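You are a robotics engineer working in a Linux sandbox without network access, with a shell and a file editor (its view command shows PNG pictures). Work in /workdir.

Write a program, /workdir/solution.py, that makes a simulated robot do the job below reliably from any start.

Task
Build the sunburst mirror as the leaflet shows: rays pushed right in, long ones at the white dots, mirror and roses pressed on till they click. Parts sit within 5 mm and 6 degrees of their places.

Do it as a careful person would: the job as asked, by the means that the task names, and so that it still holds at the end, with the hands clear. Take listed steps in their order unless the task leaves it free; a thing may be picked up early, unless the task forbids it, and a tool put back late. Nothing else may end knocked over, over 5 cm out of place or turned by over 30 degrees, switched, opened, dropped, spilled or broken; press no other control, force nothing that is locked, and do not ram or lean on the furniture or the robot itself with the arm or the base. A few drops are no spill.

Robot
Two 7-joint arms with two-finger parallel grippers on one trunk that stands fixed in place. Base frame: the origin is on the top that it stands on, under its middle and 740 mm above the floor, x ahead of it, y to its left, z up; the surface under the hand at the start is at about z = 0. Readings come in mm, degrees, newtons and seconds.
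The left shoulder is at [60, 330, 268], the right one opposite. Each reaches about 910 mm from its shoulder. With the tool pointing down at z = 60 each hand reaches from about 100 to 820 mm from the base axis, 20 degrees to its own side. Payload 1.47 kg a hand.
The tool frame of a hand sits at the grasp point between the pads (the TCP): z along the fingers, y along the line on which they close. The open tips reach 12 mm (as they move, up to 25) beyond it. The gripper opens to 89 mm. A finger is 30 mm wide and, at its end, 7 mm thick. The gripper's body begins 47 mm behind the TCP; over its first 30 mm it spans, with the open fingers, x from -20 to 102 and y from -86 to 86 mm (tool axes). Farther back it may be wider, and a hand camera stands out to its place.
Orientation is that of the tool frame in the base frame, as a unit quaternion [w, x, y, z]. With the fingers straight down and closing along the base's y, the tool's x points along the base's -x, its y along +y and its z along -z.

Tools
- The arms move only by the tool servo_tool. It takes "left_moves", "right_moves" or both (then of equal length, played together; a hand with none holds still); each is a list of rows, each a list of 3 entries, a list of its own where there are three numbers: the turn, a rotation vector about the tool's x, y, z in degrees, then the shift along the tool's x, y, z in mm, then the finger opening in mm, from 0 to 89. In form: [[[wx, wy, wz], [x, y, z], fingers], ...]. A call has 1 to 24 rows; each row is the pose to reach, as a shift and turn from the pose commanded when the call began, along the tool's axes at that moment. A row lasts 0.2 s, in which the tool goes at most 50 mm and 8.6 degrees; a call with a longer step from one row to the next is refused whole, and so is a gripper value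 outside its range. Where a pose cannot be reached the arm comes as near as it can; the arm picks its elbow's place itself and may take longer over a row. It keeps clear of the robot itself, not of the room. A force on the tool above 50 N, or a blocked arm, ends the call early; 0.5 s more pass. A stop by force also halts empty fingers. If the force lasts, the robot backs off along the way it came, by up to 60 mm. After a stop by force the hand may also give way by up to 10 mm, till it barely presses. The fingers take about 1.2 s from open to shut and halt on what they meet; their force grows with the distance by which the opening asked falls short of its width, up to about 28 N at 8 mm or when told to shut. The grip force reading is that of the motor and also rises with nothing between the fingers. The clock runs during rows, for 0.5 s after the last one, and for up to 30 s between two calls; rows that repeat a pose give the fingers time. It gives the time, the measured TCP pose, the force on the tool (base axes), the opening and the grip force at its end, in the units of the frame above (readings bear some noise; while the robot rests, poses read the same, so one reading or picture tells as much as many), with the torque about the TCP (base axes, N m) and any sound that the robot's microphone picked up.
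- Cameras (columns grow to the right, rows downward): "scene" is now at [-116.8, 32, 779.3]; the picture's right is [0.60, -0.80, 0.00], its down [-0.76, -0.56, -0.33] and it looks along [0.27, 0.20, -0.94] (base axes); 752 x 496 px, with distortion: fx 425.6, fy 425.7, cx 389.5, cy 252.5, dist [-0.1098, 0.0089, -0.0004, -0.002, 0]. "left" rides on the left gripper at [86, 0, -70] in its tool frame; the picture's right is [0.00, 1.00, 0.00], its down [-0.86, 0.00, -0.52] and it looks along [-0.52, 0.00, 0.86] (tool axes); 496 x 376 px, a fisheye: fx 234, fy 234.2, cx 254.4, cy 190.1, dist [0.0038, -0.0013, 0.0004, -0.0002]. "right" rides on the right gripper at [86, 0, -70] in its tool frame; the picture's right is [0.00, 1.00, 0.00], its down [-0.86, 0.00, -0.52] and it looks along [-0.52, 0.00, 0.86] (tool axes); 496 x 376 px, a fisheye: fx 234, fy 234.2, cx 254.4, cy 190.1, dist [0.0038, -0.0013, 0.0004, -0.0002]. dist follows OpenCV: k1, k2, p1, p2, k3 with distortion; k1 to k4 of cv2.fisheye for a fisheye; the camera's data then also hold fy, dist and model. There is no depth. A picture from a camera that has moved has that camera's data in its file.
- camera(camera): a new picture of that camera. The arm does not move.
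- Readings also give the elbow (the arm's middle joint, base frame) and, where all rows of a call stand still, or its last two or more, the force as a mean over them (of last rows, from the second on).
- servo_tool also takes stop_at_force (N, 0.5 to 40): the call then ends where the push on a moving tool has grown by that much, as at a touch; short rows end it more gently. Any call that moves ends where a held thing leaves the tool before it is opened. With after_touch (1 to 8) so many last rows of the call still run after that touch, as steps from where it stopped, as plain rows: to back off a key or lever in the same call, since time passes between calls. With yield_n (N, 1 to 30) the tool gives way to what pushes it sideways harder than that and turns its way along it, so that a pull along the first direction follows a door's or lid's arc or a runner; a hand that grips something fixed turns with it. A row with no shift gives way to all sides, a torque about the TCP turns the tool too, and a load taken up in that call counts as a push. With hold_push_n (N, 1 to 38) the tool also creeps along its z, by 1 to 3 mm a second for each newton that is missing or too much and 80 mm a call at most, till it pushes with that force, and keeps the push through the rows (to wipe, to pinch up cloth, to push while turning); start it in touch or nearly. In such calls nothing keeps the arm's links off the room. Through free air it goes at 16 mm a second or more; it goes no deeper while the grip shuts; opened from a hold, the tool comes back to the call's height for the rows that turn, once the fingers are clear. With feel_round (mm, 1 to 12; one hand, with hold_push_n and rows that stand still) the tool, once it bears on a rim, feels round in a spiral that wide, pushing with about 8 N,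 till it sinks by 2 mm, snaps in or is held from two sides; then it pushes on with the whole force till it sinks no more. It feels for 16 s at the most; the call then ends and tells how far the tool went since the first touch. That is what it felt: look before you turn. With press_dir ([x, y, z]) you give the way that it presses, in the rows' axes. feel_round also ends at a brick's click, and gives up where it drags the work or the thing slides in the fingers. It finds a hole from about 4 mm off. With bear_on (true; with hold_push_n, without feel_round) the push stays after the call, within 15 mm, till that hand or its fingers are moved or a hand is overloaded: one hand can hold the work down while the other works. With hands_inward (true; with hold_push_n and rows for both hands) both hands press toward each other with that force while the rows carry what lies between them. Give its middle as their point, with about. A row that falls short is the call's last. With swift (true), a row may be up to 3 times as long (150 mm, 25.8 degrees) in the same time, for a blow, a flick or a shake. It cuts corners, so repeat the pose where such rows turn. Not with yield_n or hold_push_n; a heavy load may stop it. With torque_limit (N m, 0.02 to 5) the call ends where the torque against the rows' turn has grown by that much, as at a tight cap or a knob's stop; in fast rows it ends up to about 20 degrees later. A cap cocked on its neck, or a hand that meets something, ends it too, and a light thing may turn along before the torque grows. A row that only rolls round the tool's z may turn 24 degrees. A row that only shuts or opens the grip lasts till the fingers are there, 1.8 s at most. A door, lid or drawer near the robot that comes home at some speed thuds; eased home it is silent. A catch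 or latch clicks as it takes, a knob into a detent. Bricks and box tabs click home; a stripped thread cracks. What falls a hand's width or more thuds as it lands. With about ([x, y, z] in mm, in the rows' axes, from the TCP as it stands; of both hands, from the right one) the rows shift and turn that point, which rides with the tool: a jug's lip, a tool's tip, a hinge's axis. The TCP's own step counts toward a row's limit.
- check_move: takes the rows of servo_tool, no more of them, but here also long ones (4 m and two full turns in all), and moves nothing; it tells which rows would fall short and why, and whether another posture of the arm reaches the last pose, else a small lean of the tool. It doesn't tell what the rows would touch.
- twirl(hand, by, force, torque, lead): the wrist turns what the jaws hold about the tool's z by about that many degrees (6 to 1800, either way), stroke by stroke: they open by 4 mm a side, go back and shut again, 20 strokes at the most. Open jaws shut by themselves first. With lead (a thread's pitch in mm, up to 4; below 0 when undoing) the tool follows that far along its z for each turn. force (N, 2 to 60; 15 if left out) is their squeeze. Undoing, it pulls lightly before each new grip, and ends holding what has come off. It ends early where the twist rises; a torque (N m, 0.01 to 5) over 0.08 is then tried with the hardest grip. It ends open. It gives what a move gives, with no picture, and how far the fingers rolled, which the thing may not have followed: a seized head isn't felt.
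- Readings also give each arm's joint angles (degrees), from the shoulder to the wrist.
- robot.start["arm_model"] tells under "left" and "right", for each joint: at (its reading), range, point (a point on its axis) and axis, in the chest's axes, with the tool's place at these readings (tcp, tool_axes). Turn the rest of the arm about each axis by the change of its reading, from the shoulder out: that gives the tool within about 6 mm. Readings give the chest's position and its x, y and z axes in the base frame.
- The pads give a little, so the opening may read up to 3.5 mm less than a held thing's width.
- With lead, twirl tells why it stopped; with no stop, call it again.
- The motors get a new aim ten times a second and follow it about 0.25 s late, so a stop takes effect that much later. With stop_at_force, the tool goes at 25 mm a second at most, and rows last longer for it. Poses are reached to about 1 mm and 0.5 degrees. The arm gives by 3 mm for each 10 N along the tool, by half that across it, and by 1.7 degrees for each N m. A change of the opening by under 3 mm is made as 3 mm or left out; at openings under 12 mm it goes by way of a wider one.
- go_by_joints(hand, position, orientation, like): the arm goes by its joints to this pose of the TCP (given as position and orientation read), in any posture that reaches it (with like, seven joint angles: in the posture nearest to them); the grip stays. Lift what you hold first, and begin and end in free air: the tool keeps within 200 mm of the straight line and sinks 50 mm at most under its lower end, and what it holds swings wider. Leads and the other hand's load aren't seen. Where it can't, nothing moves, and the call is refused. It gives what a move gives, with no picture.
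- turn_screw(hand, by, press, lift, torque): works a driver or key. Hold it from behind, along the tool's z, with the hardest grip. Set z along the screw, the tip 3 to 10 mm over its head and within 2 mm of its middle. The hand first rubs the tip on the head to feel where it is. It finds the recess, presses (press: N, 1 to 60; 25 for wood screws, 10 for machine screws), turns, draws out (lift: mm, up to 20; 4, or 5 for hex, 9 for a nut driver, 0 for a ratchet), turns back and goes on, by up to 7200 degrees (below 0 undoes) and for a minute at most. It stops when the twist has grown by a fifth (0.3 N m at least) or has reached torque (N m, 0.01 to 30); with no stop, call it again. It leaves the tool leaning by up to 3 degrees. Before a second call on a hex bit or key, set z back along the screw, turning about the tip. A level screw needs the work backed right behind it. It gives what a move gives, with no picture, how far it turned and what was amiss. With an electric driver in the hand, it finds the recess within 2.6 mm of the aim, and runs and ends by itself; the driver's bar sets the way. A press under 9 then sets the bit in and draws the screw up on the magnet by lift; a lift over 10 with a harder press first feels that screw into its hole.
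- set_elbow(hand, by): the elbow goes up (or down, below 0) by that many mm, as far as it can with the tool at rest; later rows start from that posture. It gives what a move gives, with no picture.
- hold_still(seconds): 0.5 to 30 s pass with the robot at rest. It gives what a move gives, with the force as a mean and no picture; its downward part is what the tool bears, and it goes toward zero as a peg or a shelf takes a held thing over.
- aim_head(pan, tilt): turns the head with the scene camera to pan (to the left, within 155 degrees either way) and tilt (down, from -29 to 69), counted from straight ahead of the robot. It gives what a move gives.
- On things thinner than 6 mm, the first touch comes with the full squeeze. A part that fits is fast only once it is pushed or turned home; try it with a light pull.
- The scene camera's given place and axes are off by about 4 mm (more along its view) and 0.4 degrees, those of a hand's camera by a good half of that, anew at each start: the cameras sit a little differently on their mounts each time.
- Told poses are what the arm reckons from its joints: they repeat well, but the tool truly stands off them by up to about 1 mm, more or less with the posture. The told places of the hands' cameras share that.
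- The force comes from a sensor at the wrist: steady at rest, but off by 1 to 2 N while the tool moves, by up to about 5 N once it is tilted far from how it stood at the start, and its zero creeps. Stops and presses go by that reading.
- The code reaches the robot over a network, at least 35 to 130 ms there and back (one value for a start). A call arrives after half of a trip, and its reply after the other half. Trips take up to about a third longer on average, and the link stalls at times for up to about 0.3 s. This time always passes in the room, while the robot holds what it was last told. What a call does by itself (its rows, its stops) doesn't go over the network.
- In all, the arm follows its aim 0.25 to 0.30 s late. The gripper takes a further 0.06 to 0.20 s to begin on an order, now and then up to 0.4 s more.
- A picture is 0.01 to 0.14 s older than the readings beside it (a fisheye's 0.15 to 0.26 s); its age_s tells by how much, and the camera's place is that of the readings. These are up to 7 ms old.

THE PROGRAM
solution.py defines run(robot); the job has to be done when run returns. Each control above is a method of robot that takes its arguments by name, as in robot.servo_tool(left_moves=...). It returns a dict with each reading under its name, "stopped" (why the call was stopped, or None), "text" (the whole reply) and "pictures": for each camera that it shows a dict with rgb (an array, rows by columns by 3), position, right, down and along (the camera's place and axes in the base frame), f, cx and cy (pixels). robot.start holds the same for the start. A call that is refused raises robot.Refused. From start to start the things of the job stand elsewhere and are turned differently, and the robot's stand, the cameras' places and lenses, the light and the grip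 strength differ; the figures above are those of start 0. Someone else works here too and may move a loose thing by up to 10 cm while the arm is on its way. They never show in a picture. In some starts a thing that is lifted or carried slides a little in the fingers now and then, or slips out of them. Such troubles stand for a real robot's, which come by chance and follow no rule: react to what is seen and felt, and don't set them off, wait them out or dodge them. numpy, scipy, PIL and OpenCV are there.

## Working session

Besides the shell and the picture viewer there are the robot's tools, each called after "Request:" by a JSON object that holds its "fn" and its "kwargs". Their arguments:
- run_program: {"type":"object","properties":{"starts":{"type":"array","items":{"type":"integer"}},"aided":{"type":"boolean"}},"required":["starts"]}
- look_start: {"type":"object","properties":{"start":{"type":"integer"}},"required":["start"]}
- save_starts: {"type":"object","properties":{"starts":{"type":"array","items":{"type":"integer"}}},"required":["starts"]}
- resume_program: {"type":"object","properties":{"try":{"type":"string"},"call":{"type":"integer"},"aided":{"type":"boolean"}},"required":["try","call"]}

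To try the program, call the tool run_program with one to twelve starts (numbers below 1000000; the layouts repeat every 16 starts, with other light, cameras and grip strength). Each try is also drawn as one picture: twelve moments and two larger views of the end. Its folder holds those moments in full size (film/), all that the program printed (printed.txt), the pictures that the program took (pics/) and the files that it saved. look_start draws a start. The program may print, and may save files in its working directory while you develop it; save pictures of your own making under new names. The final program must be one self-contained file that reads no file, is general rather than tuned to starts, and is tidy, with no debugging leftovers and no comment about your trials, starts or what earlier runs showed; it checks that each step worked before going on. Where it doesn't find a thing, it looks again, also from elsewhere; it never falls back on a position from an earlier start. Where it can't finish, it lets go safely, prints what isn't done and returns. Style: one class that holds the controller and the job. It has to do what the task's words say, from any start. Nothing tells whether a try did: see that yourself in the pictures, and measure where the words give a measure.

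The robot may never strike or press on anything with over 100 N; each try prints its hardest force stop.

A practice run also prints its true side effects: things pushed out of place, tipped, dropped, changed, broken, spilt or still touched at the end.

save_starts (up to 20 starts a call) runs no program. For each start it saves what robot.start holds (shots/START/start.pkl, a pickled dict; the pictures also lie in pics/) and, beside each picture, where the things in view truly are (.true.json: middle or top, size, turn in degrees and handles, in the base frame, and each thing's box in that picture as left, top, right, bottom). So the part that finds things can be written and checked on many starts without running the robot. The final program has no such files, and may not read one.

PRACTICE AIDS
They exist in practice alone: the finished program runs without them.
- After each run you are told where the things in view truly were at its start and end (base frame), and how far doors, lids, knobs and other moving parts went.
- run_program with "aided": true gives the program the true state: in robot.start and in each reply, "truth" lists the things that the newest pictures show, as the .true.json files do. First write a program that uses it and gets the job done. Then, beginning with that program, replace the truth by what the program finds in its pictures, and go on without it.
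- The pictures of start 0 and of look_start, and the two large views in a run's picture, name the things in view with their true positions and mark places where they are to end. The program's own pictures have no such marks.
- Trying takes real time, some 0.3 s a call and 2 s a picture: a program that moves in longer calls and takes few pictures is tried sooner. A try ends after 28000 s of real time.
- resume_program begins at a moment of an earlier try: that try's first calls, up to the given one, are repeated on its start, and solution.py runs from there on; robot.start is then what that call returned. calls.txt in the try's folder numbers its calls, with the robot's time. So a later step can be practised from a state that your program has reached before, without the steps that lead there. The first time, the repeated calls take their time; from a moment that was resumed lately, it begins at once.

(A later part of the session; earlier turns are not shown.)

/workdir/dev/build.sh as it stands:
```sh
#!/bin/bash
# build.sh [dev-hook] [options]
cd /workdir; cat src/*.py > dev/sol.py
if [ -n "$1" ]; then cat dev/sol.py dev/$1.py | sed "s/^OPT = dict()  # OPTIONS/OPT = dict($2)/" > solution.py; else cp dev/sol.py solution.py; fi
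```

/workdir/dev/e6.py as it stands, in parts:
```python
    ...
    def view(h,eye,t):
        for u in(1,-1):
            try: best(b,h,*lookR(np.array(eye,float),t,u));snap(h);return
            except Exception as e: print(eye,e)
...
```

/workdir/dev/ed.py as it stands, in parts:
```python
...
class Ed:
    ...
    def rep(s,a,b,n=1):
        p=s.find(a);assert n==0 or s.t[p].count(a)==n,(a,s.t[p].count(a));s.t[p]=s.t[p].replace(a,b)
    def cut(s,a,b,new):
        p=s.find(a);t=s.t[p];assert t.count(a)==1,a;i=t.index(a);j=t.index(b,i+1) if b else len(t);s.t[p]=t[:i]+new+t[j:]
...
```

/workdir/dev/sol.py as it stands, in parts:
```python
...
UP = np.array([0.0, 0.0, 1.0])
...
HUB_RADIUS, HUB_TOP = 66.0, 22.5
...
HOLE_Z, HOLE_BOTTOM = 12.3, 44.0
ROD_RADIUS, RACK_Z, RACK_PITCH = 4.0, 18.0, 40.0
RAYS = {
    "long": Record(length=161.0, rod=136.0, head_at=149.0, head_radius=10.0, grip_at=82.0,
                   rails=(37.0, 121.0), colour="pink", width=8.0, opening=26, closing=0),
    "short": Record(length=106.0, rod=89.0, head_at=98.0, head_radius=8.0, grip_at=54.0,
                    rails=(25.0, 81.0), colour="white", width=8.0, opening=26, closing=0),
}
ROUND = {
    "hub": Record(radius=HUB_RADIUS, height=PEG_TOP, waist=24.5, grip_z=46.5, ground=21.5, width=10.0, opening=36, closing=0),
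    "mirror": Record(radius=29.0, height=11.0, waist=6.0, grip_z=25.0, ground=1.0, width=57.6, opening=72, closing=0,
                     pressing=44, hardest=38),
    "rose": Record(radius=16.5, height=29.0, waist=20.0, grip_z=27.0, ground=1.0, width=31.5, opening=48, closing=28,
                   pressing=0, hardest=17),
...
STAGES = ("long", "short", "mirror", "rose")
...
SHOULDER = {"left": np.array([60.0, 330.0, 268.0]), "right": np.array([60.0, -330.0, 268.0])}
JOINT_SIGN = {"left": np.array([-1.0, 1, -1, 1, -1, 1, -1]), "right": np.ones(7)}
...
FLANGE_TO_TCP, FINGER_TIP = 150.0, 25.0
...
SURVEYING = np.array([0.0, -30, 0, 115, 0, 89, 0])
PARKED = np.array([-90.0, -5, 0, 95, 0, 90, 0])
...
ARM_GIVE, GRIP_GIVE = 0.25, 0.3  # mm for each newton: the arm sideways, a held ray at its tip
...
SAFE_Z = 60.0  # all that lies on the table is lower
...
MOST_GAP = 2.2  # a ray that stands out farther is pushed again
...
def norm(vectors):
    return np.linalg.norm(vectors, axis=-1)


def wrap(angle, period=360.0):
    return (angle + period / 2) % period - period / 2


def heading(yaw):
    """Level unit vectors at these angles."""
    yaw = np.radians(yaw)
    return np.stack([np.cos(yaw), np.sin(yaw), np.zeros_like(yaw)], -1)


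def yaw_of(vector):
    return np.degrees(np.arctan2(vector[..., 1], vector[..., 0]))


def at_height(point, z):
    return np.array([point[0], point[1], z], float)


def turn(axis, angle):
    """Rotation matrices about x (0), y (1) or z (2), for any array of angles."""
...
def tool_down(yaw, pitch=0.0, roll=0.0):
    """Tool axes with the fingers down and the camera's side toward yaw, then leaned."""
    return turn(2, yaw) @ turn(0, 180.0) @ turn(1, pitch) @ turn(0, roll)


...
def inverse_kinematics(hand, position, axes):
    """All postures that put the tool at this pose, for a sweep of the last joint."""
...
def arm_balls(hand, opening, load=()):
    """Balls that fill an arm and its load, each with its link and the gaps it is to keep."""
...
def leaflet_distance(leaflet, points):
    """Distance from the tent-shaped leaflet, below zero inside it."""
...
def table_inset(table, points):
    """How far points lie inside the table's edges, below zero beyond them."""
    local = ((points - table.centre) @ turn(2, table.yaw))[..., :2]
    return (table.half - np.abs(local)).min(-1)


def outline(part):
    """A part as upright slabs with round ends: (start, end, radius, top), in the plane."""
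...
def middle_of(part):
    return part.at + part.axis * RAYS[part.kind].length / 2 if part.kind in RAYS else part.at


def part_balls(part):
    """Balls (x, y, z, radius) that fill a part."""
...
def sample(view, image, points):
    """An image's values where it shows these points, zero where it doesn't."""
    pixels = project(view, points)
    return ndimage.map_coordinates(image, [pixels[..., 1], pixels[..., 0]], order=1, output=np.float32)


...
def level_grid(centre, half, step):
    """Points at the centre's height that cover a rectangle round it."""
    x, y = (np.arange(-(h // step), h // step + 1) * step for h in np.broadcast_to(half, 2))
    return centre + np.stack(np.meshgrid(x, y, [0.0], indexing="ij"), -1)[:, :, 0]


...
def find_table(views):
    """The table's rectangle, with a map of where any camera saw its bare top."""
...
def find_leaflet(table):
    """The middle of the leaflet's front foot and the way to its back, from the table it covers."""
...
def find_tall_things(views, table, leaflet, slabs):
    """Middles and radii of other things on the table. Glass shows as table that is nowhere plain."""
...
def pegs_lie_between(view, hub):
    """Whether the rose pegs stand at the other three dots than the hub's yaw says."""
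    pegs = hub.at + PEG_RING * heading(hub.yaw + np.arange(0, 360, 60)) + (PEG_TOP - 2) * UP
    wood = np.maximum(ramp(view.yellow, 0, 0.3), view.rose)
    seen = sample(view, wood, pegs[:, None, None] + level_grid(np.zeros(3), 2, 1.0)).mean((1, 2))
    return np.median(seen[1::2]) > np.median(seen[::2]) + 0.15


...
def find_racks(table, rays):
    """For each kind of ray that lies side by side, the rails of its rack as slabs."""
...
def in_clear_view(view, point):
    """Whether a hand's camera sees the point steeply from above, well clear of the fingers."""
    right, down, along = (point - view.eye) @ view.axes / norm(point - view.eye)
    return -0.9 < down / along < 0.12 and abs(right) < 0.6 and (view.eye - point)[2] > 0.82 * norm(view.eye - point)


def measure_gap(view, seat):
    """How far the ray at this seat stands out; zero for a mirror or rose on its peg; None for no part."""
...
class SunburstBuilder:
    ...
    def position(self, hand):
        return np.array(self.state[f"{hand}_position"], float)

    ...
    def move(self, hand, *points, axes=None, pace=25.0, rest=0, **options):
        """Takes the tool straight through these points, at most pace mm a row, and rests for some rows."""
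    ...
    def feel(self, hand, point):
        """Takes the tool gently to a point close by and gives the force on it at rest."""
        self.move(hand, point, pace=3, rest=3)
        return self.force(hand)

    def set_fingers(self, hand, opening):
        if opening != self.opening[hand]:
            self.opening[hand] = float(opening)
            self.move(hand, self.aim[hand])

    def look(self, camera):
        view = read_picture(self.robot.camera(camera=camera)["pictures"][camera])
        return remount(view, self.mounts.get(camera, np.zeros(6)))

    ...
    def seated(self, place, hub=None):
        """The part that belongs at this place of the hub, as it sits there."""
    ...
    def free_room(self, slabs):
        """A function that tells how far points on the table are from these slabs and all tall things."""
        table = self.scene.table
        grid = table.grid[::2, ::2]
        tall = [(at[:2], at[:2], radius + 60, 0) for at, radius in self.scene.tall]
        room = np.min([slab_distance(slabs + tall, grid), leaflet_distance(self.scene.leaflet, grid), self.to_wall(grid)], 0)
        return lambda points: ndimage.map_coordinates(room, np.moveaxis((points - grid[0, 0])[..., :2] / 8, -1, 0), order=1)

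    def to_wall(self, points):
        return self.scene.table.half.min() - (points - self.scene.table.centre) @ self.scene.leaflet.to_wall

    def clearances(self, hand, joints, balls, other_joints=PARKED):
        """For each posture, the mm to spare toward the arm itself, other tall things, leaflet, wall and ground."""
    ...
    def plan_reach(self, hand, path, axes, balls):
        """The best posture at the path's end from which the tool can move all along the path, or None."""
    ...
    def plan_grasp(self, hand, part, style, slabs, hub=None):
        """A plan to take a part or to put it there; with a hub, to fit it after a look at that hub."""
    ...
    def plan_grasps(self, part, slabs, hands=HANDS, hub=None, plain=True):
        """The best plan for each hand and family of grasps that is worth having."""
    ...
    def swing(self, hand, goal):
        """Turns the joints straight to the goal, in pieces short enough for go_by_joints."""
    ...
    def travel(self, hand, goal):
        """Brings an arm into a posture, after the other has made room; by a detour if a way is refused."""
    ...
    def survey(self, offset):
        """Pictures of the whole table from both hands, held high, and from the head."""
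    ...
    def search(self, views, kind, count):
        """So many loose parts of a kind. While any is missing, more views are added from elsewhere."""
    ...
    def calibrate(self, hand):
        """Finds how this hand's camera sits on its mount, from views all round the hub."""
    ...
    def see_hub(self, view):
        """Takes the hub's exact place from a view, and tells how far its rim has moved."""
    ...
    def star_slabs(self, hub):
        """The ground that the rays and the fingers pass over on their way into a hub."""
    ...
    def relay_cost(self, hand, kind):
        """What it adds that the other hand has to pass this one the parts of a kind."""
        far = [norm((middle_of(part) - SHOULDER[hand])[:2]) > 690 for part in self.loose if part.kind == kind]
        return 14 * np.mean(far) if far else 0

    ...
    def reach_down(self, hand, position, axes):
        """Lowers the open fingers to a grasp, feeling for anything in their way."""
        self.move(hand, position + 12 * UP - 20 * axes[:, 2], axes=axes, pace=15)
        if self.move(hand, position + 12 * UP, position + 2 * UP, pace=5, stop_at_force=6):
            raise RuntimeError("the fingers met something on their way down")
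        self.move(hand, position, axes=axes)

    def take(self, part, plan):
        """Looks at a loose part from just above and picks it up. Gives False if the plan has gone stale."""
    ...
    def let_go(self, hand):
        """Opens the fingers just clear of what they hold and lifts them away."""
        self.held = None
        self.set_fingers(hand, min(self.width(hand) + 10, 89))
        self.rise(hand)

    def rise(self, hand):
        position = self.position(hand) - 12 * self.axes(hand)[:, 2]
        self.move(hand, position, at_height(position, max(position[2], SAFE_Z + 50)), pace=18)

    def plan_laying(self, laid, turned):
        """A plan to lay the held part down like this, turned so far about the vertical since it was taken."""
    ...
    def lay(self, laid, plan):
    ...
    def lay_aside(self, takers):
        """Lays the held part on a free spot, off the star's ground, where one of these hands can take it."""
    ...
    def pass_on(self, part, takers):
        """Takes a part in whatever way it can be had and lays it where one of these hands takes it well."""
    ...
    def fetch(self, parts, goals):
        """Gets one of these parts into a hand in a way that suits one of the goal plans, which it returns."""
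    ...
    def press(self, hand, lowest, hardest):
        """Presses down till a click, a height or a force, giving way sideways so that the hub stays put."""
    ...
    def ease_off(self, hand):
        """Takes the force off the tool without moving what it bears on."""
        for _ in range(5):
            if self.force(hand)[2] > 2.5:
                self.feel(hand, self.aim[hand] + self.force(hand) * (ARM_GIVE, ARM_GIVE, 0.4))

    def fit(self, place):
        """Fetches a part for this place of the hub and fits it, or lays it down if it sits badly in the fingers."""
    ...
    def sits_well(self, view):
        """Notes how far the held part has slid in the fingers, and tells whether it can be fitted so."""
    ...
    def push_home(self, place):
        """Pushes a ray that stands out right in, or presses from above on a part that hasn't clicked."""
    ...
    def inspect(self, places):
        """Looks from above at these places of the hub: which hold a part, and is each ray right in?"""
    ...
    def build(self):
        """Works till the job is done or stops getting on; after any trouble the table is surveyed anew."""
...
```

```bash
cd /workdir && cat dev/ed.py && cp -r src src_016 && cd dev && python3 - <<'E'
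from ed import Ed
with Ed() as e:
    e.rep('''ARM_GIVE, GRIP_GIVE''','''FINGER_BACK = 8.0  # from the middle of the shut fingers to where they touch a ray's head
ARM_GIVE, GRIP_GIVE''')
    e.cut('OVERSHOOT = 0.4','\n\n# ---------------------------------------------------------------- geometry','''LANE = 28.0  # a ray sets out this far from its place
ENTRY = 6.5  # so far a held ray goes into its hole; any farther and it would shove the loose hub away
OVERSHOOT = 0.4  # a ray is pushed this much past the bottom of its hole
GOOD_GAP, WORST_GAP = 2.2, 3.4  # a ray is pushed till it stands out by less than the first, and again from the second
BLOCKED = 90.0  # the cost of a lane that can't be used, so that the hub has to be turned
PATIENCE = 18  # steps in a row that may pass without another part getting home
''')
    e.rep('HOLE_Z, HOLE_BOTTOM = 12.3, 44.0','HOLE_Z, HOLE_BOTTOM, HOLE_DEPTH = 12.3, 44.0, 22.0')
    e.rep('''def follow(hand, joints''','''def wrist_side(joints):
    """Which way round the wrist is: 0 as a rule, else 1 or -1. It can't change over with a load held upright."""
    return np.where(joints[..., 5] > 0, 0, np.sign(joints[..., 4]))


def follow(hand, joints''')
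    e.rep('''family=spin % 60 if kind == "hub" else 0,
                         plain=not pitch, cost=abs(pitch) * 0.7)
                  for spin in range(0, 360, 15 if kind == "hub" else 30) for pitch in (0, 14, -14, 28, -28)]''','''family=0, plain=not pitch, cost=abs(pitch) * 0.7)
                  for spin in range(0, 360, 30) for pitch in (0, 14, -14, 28, -28, 42, -42)]''')
    e.cut('def find_table(views):','def bare_at','''def find_table(views):
    """The table's rectangle, with a map of where any camera saw its bare top. Near views set its edges."""
    grid = level_grid(np.array([100.0, 0, 0]), (800, 1300), 4.0)
    votes = np.array([sample(view, ndimage.grey_opening(view.table, 5), grid) for view in views])
    weights = np.array([sample(view, view.lit, grid) / norm(grid - view.eye) ** 4 for view in views])
    bare = votes.max(0) > 0.5
    labels, _ = ndimage.label(ndimage.binary_opening(bare, iterations=4))
    top = (labels == np.bincount(labels[labels > 0]).argmax()) & ((weights * (votes - 0.4)).sum(0) > 0)
    top = grid[ndimage.binary_opening(top, iterations=3)]
    yaw = wrap(cv2.minAreaRect(top[:, :2].astype(np.float32))[2], 90)
    low, high = np.percentile(top @ turn(2, yaw), [0.15, 99.85], axis=0)
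    return Record(centre=turn(2, yaw) @ (low + high) / 2, half=(high - low)[:2] / 2, yaw=yaw,
                  grid=grid, bare=bare.astype(np.float32))


''')
    e.rep('''    leaflet.to_wall = back
    return leaflet''','''    return Record(foot=leaflet.foot - 10 * heading(leaflet.yaw), yaw=leaflet.yaw, to_wall=back)''')
    # ---- class
    e.rep('''        self.light_opening = dict.fromkeys(HANDS, 2 * ROD_RADIUS)
''','')
    e.rep('radius + 60, 0) for at','radius + 25, 0) for at')
    e.cut('    def plan_reach(','    def plan_grasp(','''    def plan_reach(self, hand, path, axes, balls, side=None):
        """The best posture at the path's end from which the tool can move all along the path, or None."""
        joints = inverse_kinematics(hand, path[0], axes)
        spare = np.full((len(joints), 6), 1000.0)
        for i, point in enumerate(path):
            if i and len(joints):
                joints = follow(hand, follow(hand, joints, (path[i - 1] + point) / 2, axes), point, axes)
            if not len(joints):
                return None
            spare = np.minimum(spare, self.clearances(hand, joints, balls))
            cost = 30 * np.exp(-np.maximum(spare, 0) / 16).sum(1) + 0.03 * np.abs(joints[:, [2, 4]]).sum(1)
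            cost += 0.015 * np.abs(joints - self.joints(hand)).sum(1) + 20 * (joints[:, 5] < 0)
            good = (spare.min(1) > 0) & (np.abs(joints[:, 5]) > 10) & (side is None or wrist_side(joints) == side)
            keep = [k for k in np.argsort(cost) if good[k]][:12]
            joints, spare, cost = joints[keep], spare[keep], cost[keep]
        if not len(joints):
            return None
        return Record(hand=hand, joints=joints[0], cost=cost[0], path=path, axes=axes, balls=balls)

''')
    e.rep('position + 28 * part.axis if','position + LANE * part.axis if')
    e.rep('''        plan = self.plan_reach(hand, path, axes, arm_balls(hand, opening if hub else max(opening, 44), load))
''','''        balls = arm_balls(hand, opening if hub else max(opening, 44), load)
        plan = self.plan_reach(hand, path, axes, balls, 0 if hub else None)
''')
    e.rep('''    def plan_route(''','''    def plan_push(self, seat, gap):
        """The best plan to push a ray that stands out by this gap into its seat, or None."""
        end = at_height(seat.at + (RAYS[seat.kind].length + FINGER_BACK - OVERSHOOT) * seat.axis, FINGER_TIP + 2.5)
        start = end + (gap + 5) * seat.axis
        plans = [self.plan_reach(hand, [end, start, start + 80 * UP], tool_down(yaw_of(seat.axis) + spin), arm_balls(hand, 0), 0)
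                 for hand in HANDS for spin in (90, -90)]
        return min(filter(None, plans), default=None,
                   key=lambda plan: plan.cost + 0.03 * norm(self.position(plan.hand) - end))

    def plan_route(''')
    e.rep('''                limits += [ceiling - middle[:, 2], table_inset(self.scene.table, middle) / 3]
''','''                limits += [ceiling - middle[:, 2], table_inset(self.scene.table, middle) / 3,
                           2 * (joints[:, 5] * np.sign(start[5]) - 6)]
''')
    e.cut('    def survey(self','    def search(','''    def survey(self):
        """Pictures of the whole table from both hands, held high, and from the head; each time from elsewhere."""
        views, offset = [], self.random.uniform(-42, 0) if self.scene else 0
        go = self.travel if self.scene else self.swing
        for hand in HANDS:
            for azimuth in np.array([33, -9, -51, -93]) + offset:
                posture = np.array([azimuth, *SURVEYING])
                if not self.scene or self.clearances(hand, posture, arm_balls(hand, 89)).min() > 30:
                    go(hand, posture)
                    self.set_fingers(hand, 89)
                    views.append(self.look(hand))
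            go(hand, PARKED)
        for pan in (-75, 0, 75):
            self.robot.aim_head(pan=pan + wrap(2 * offset, 84), tilt=68)
            views.append(self.look("scene"))
        return views

    def explore(self):
        """Finds the parts; the first time also the table, the leaflet, the racks and whatever else stands about."""
        for hand in () if self.scene else HANDS:
            azimuth = yaw_of(self.position(hand) - SHOULDER[hand]) * JOINT_SIGN[hand][0]
            self.move(hand, at_height(self.position(hand), 400), pace=40)
            self.swing(hand, np.array([azimuth, *SURVEYING]))
        views = self.survey()
        if not self.scene:
            table = find_table(views)
            self.scene = Record(table=table, leaflet=find_leaflet(table), racks={}, tall=[])
        hubs = self.search(views, "hub", 1)
        if not hubs:
            raise RuntimeError("the hub was not found")
        if self.hub:
            hubs[0].yaw = self.hub.yaw + wrap(hubs[0].yaw - self.hub.yaw, 60)
        self.hub = hubs[0]
        if self.fitted():
            self.inspect(self.places)
        self.loose = [part for kind in STAGES for part in self.search(
            views, kind, sum(place.kind == kind and not place.filled for place in self.places))]
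        if not self.site:
            self.scene.racks = find_racks(self.scene.table, self.loose)
            self.scene.tall = find_tall_things(views, self.scene.table, self.scene.leaflet, self.slabs())
            self.site = self.choose_site()

''')
    e.rep('views += self.survey(self.random.uniform(-21, 21))','views += self.survey()')
    e.rep('SURVEYING = np.array([0.0, -30, 0, 115, 0, 89, 0])','SURVEYING = (-30.0, 0, 115, 0, 89, 0)  # all joints but the first')
    e.rep('''    def fixed_slabs(self):''','''    def fitted(self, without=None):
        return [self.seated(place) for place in self.places if place.filled and place is not without]

    def fixed_slabs(self):''')
    e.rep('''[self.hub, *self.loose, *(self.seated(place) for place in self.places if place.filled and place is not without)]''','[self.hub, *self.loose, *self.fitted(without)]')
    e.cut('    def star_slabs(','    def relay_cost','''    def working_ground(self):
        """The slabs that have to be free round the hub's site."""
        seats = [self.seated(place, self.site) for place in self.places if place.kind in RAYS]
        return outline(self.site) + [slab for seat in seats for slab in lane(seat)]

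    def guess_sites(self, room, yaw):
        """All places where the star fits on the table at this turn, each with a quick guess at its cost."""
        table = self.scene.table
        at = table.grid[::2, ::2].reshape(-1, 3)
        at = at[(room(at) > HUB_RADIUS) & (table_inset(table, at) > 150)]

        def spare(slabs):
            return np.min([room(at + at_height(point, 0)) - radius for start, end, radius, _ in slabs
                           for point in np.linspace(start, end, int(norm(end - start) / 15) + 1)], 0)

        tightest, grounds, efforts = np.inf, [], []
        for place in self.places[:12]:
            seat, ray = self.seated(place, Record(at=np.zeros(3), yaw=yaw)), RAYS[place.kind]
            grip, head, behind = (at + seat.at + far * seat.axis for far in (ray.grip_at + 14, ray.head_at, ray.length + 20))
            tightest = np.minimum(tightest, np.minimum(spare(outline(seat)), table_inset(table, head) - 6))
            free = np.minimum(spare(lane(seat)), table_inset(table, head + HOLE_DEPTH * seat.axis))
            grounds.append(np.where(free > 8, 90 * np.exp(-free / 10), np.inf))
            efforts.append(np.min([self.awkwardness(hand, grip) + self.relay_cost(hand, place.kind) for hand in HANDS], 0)
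                           + np.min([self.awkwardness(hand, behind) for hand in HANDS], 0) / 2)
        lanes = np.add(grounds, efforts)
        cost = 500 * np.exp(-tightest / 8)
        turning = np.interp(self.to_tall_things(at), [150, 225], [250, 40])
        guess = cost + np.minimum(lanes, BLOCKED).sum(0) + turning * (lanes > BLOCKED).any(0)
        return [Record(kind="hub", at=at[i], yaw=yaw, cost=cost[i], guess=guess[i], turning=turning[i],
                       grounds=[ground[i] for ground in grounds], lanes=[]) for i in np.flatnonzero(tightest > 8)]

    def choose_site(self):
        """The place and turn for the hub, with the lanes along which rays can be pushed in there."""
        racked = [ray for ray in self.loose if ray.kind in self.scene.racks
                  and slab_distance(self.scene.racks[ray.kind], ray.at + RAYS[ray.kind].rails[1] * ray.axis) < 8]
        slabs = self.fixed_slabs() + [slab for ray in racked for slab in outline(ray)]
        room = self.free_room(slabs)
        tried, good = [], []
        for site in sorted((site for yaw in range(0, 60, 5) for site in self.guess_sites(room, yaw)), key=lambda site: site.guess):
            if any(norm(site.at - other.at) + 3 * abs(wrap(site.yaw - other.yaw, 60)) < 30 + 4 * len(tried) for other in tried):
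                continue
            tried.append(site)
            for place, ground in zip(self.places, site.grounds):
                cost = ground + self.lane_cost(self.seated(place, site), site, slabs) if ground < BLOCKED else ground
                site.cost += min(cost, BLOCKED)
                site.lanes += [place.angle] if cost < BLOCKED else []
            site.cost += site.turning * (len(site.lanes) < 12)
            if {angle % 60 for angle in site.lanes} == {0, 30}:
                good.append(site)
            if len(good) == 8 or len(tried) == 40:
                break
        if not good:
            raise RuntimeError("there is no room to build")
        return min(good, key=lambda site: site.cost)

    def lane_cost(self, seat, site, slabs):
        """How awkward it is for the arms to bring a ray to this seat and push it in."""
        push = self.plan_push(seat, HOLE_DEPTH - ENTRY)
        plans = self.plan_grasps(seat, slabs, hub=site).values() if push else ()
        return min((plan.cost + push.cost / 2 + self.relay_cost(plan.hand, seat.kind) for plan in plans), default=np.inf)

    def is_open(self, place, yaw):
        """Whether this place can be worked on when the hub stands on its site at this yaw."""
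        return place.kind in ROUND or (place.angle + 60 * round((yaw - self.site.yaw) / 60)) % 360 in self.site.lanes

''')
    e.rep('''    def awkwardness(self''','''    def to_tall_things(self, points):
        """The level distance from all that stands higher than a carried part."""
        things = [(at[:2], at[:2], radius, 0) for at, radius in [*self.scene.tall, *((at, 50) for at in SHOULDER.values())]]
        things.append((np.array([-75, 0]), np.array([60, 0]), 30, 0))
        return np.min([leaflet_distance(self.scene.leaflet, points + SAFE_Z * UP), self.to_wall(points),
                       slab_distance(things, points)], 0)

    def awkwardness(self''')
    e.cut('        tall = np.min([leaflet_distance(self.scene.leaflet, points) + 35','    def working_ground','''        return (np.interp(reach, [150, 200, 260, 620, 720, 780], [120, 25, 0, 0, 30, 200])
                + np.interp(self.to_tall_things(points), [30, 70, 140], [200, 25, 0]))

''')
    e.rep('''def slab_distance(slabs''','''def lane(seat):
    """The slabs over which a ray and the fingers pass on the way to its seat."""
    ray = RAYS[seat.kind]
    return [((seat.at + start * seat.axis)[:2], (seat.at + end * seat.axis)[:2], radius, 0) for start, end, radius in (
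        (0, ray.head_at + LANE, ray.head_radius + 1), (ray.grip_at, ray.grip_at + LANE, 22), (ray.length, ray.length + 22, 17))]


def slab_distance(slabs''')
    e.rep('''        balls = part_balls(part)
        balls[:, :3] = (balls[:, :3] - position) @ axes
        self.held''','''        balls = np.vstack([part_balls(each) for each in [part] + self.fitted() * (part is self.hub)])
        balls[:, :3] = (balls[:, :3] - position) @ axes
        self.held''')
    e.rep('''        return self.plan_reach(held.hand, [position, position + 76 * UP], axes, arm_balls(held.hand, opening, held.balls))''',
'''        return self.plan_reach(held.hand, [position, position + 76 * UP], axes, arm_balls(held.hand, opening, held.balls),
                               wrist_side(self.joints(held.hand)))''')
    e.rep('self.star_slabs(self.site)))\n        spots','self.working_ground()))\n        spots')
    e.cut('    def fetch(self','    # ------------------------------------------------------------ fitting','''    def fetch(self, parts, goals):
        """Gets one of these parts into a hand in a way that suits one of the goal plans, which it returns."""
        if not goals:
            raise RuntimeError(f"the place for a part ({parts[0].kind}) is out of reach")
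        easiest = min(goals.values(), key=lambda goal: goal.cost)
        parts = sorted(parts, key=lambda part: self.awkwardness(easiest.hand, middle_of(part))
                       + 0.02 * norm(middle_of(part) - self.site.at))
        part = next((part for part in parts[:-1] if self.plan_grasps(part, self.slabs(without=part), plain=False)), parts[-1])
        passed = False
        for _ in range(6):
            plans = self.plan_grasps(part, self.slabs(without=part), {hand for hand, _ in goals})
            costs = {key: plans[key].cost + goals[key].cost for key in plans if key in goals}
            key = min(costs, key=costs.get, default=None)
            if key is None or not passed and costs[key] > easiest.cost + 75:
                self.pass_on(part, [easiest.hand])
                passed = True
            elif self.take(part, plans[key]):
                goal = goals[key]
                plan = self.plan_reach(goal.hand, goal.path, goal.axes, goal.balls, wrist_side(self.joints(goal.hand)))
                if plan:
                    return Record(**vars(plan), style=goal.style)
                self.lay_aside([easiest.hand])
        raise RuntimeError(f"a part ({part.kind}) could not be taken")

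    def set_hub(self, places):
        """Carries the hub, with any rays in it, onto its site, turned so that most of these places are open."""
        self.fetch([self.hub], self.plan_grasps(self.site, self.slabs(without=self.hub)))
        options = []
        for yaw in self.site.yaw + np.arange(0, 360, 60):
            laid = Record(kind="hub", at=self.site.at, yaw=yaw)
            plan = self.plan_laying(laid, yaw - self.hub.yaw)
            if plan:
                options.append((plan.cost - 200 * sum(self.is_open(place, yaw) for place in places), laid, plan))
        if not options:
            raise RuntimeError("the hub's site is out of reach")
        self.lay(*min(options, key=lambda option: option[0])[1:])
        self.inspect([place for place in self.places if place.filled or place.kind == "mirror"])

''')
    e.cut('    def grip_lightly','    def insert_ray','')
    e.rep('''which gives the hole's height, and pushes it in."""''','''which gives the hole's height, and puts the tip in."""''')
    e.rep('home, depth = seat.at - axes @ self.held.at, HUB_RADIUS - HOLE_BOTTOM','home = seat.at - axes @ self.held.at')
    e.rep('(depth - 7)','(HOLE_DEPTH - 7)');e.rep('(depth + 3)','(HOLE_DEPTH + 3)')
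    e.cut('        self.feel(hand, home + (depth - ENTRY)','    def press(self','''        self.move(hand, home + (HOLE_DEPTH - ENTRY) * seat.axis, pace=2, rest=2)
        place.filled, place.gap = True, HOLE_DEPTH - ENTRY
        self.let_go(hand)
        return True

    def push_in(self, place):
        """Pushes a ray that lies with its tip in the hole right in, with the shut fingers against its head."""
        plan, gap = self.plan_push(self.seated(place), place.gap), place.gap
        if not plan:
            raise RuntimeError(f"the head of a ray ({place.kind}) is out of reach")
        end, start, above = plan.path
        self.set_fingers(plan.hand, 0)
        self.travel(plan.hand, plan.joints)
        self.reach_down(plan.hand, start, plan.axes)
        self.move(plan.hand, end, pace=1.5, rest=2)
        self.move(plan.hand, start, above, pace=12)
        self.inspect([place])
        if not place.filled or place.gap > max(gap - 3, HOLE_DEPTH / 2):
            place.filled = False
            raise RuntimeError(f"a ray ({place.kind}) missed its hole")

''')
    e.rep('''        self.ease_off(hand)
        return place.filled
''','''        self.ease_off(hand)
        if not place.filled:
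            return False
        self.let_go(hand)
        self.inspect([place])
        return True
''')
    e.cut('        if self.sits_well(view) and (self.insert_ray','    def sits_well','''        if not (self.sits_well(view) and (self.insert_ray if place.kind in RAYS else self.press_on)(place, goal.hand, axes)):
            self.rise(goal.hand)
            self.lay_aside([goal.hand])

''')
    e.cut('    def push_home(','    def inspect(','''    def press_home(self, place):
        """Presses from above on a mirror or rose that sits on its peg but hasn't clicked."""
        part, shape = self.seated(place), ROUND[place.kind]
        plan = min(self.plan_grasps(part, []).values(), key=lambda plan: plan.cost, default=None)
        if not plan:
            raise RuntimeError(f"the place for a part ({place.kind}) is out of reach")
        hand, top = plan.hand, part.at + (shape.height + FINGER_TIP) * UP
        self.set_fingers(hand, shape.pressing)
        self.travel(hand, plan.joints)
        self.move(hand, top + 12 * UP, axes=plan.axes, pace=14, rest=4)
        place.home = self.press(hand, top[2] - 6, lambda z: shape.hardest) or self.position(hand)[2] < top[2] + 1
        self.ease_off(hand)
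        self.rise(hand)
        self.inspect([place])

''')
    e.rep('''            if self.see_hub(view) > 5:
                places = places + [place for place in self.places if place.filled]
''','''            if self.see_hub(view) > 4:
                places = places + [place for place in self.places if place.filled]
            roses = [place for place in self.places if place.kind == "rose"]
            if not any(place.filled for place in roses):
                for place, angle in zip(roses, peg_angles(view, self.hub)):
                    place.angle = angle
''')
    e.rep('''        if not self.held and pegs_lie_between(view, hub):
            hub.yaw += 60
''','')
    e.rep('''def pegs_lie_between(view, hub):
    """Whether the rose pegs stand at the other three dots than the hub's yaw says."""''','''def peg_angles(view, hub):
    """The angles on the hub of the three dots at which the roses' pegs stand."""''')
    e.rep('return np.median(seen[1::2]) > np.median(seen[::2]) + 0.15','return range(60 if np.median(seen[1::2]) > np.median(seen[::2]) else 0, 360, 120)')
    e.rep('''                if place is first or in_clear_view(view, far_end):
                    gap = measure_gap(view, seat)
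                    place.filled = gap is not None and -4 < gap < HUB_RADIUS - HOLE_BOTTOM - 1
                    place.gap = gap if place.filled else 0.0
                    place.home = place.filled and (gap < MOST_GAP if place.kind in RAYS else place.home)
''','''                if place is first or in_clear_view(view, far_end):
                    gap = measure_gap(view, seat) if place.filled else None
                    place.filled = gap is not None and -6 < gap < HOLE_DEPTH - 2
                    place.gap = gap if place.filled else 0.0
                    most = WORST_GAP if place.home else GOOD_GAP
                    place.home = place.filled and (gap < most if place.kind in RAYS else place.home)
''')
    e.rep('''        if self.fitted():
            self.inspect(self.places)
''','''        self.inspect([place for place in self.places if place.filled])
''')
    e.rep('HUB_RADIUS - HOLE_BOTTOM + 10)','HOLE_DEPTH + 10)')
    e.rep('''    return None if end is None else 20 - end
''','''    sight = part.at - view.eye
    end_face = ROD_RADIUS * abs(sight @ part.axis) / norm(np.cross(sight, part.axis))
    return None if end is None else 20 - end + end_face
''')
    e.cut('    def work(self','    def build(self','''    def strays(self):
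        """The loose parts that lie in the way of the work."""
        ground = self.working_ground()
        return [part for part, balls in zip(self.loose, map(part_balls, self.loose))
                if (slab_distance(ground, balls[:, :3]) - balls[:, 3]).min() < 12 and part.at[2] < 10]

    def work(self):
        """Does the next step of the job. Gives False when none is left."""
        stage = next((place.kind for place in self.places if not place.home), "done")
        todo = [place for place in self.places if place.kind == stage and not place.home]
        ready = [place for place in todo if self.is_open(place, self.hub.yaw)]
        begun = [place for place in ready if place.filled]
        near = [hand for hand in self.uncalibrated if norm((self.hub.at - SHOULDER[hand])[:2]) < 620]
        astray = norm(self.hub.at - self.site.at) + 3 * abs(wrap(self.hub.yaw - self.site.yaw, 60)) > 10
        if near:
            self.calibrate(near[0])
        elif begun:
            (self.push_in if stage in RAYS else self.press_home)(max(begun, key=lambda place: place.gap))
        elif self.strays() and stage in RAYS:
            self.pass_on(self.strays()[0], [min(HANDS, key=lambda hand: self.awkwardness(hand, self.site.at))])
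        elif stage in RAYS and (astray or not ready) and not any(part.kind == "mirror" for part in self.fitted()):
            self.set_hub(todo)
        elif stage not in self.stages_begun:
            self.inspect([place for place in self.places if place.filled])
            if all(place.home for place in self.places[:self.places.index(todo[0]) if todo else None]):
                self.stages_begun.append(stage)
        elif ready:
            self.fit(ready[0])
        else:
            return False
        return True

''')
    e.rep('''        if len(views) >= 3:
            self.mounts''','''        self.uncalibrated.remove(hand)
        if len(views) >= 3:
            self.mounts''')
E
cd .. && dev/build.sh && python3 -c "import sys;sys.path.insert(0,'dev');import sol"
```

```text
import glob
class Ed:
    def __init__(s): s.t={p:open(p).read() for p in sorted(glob.glob('/workdir/src/*.py'))+['/workdir/dev/hook.py','/workdir/dev/mock.py']}
    def find(s,a):
        c=[p for p in s.t if a in s.t[p] and 'src' in p] or [p for p in s.t if a in s.t[p]];assert len(c)==1,(a,c);return c[0]
    def rep(s,a,b,n=1):
        p=s.find(a);assert n==0 or s.t[p].count(a)==n,(a,s.t[p].count(a));s.t[p]=s.t[p].replace(a,b)
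    def cut(s,a,b,new):
        p=s.find(a);t=s.t[p];assert t.count(a)==1,a;i=t.index(a);j=t.index(b,i+1) if b else len(t);s.t[p]=t[:i]+new+t[j:]
    def __enter__(s): return s
    def __exit__(s,e,*_):
        if not e:
            for p,t in s.t.items(): open(p,'w').write(t)Traceback (most recent call last):
  File "<stdin>", line 5, in <module>
  File "/workdir/dev/ed.py", line 9, in cut
    p=s.find(a);t=s.t[p];assert t.count(a)==1,a;i=t.index(a);j=t.index(b,i+1) if b else len(t);s.t[p]=t[:i]+new+t[j:]
                                                               ~~~~~~~^^^^^^^
ValueError: substring not found
```

```bash
cd /tmp/bash_jobs.$UID/ && ls -t | head -3 | while read d; do echo $d; ls $d; done; grep -l "wrist_side" -r /tmp/bash_jobs.$UID /tmp/*.sh ~/.bash_history 2>/dev/null | head; tail -c 300 /workdir/src/00_head.py
```

```text
dc03e3854cae
pid
stderr
stdout
waiter
 = 4.5  # so far a firmly held ray goes into the funnel of its hole
LIGHT_GRIP = 1.8  # newtons; a ray slid in with a firmer grip shoves the loose hub away
MOST_GAP = 2.2  # a ray that stands out farther is pushed again
PATIENCE = 14  # steps in a row that may pass without another part getting home
```

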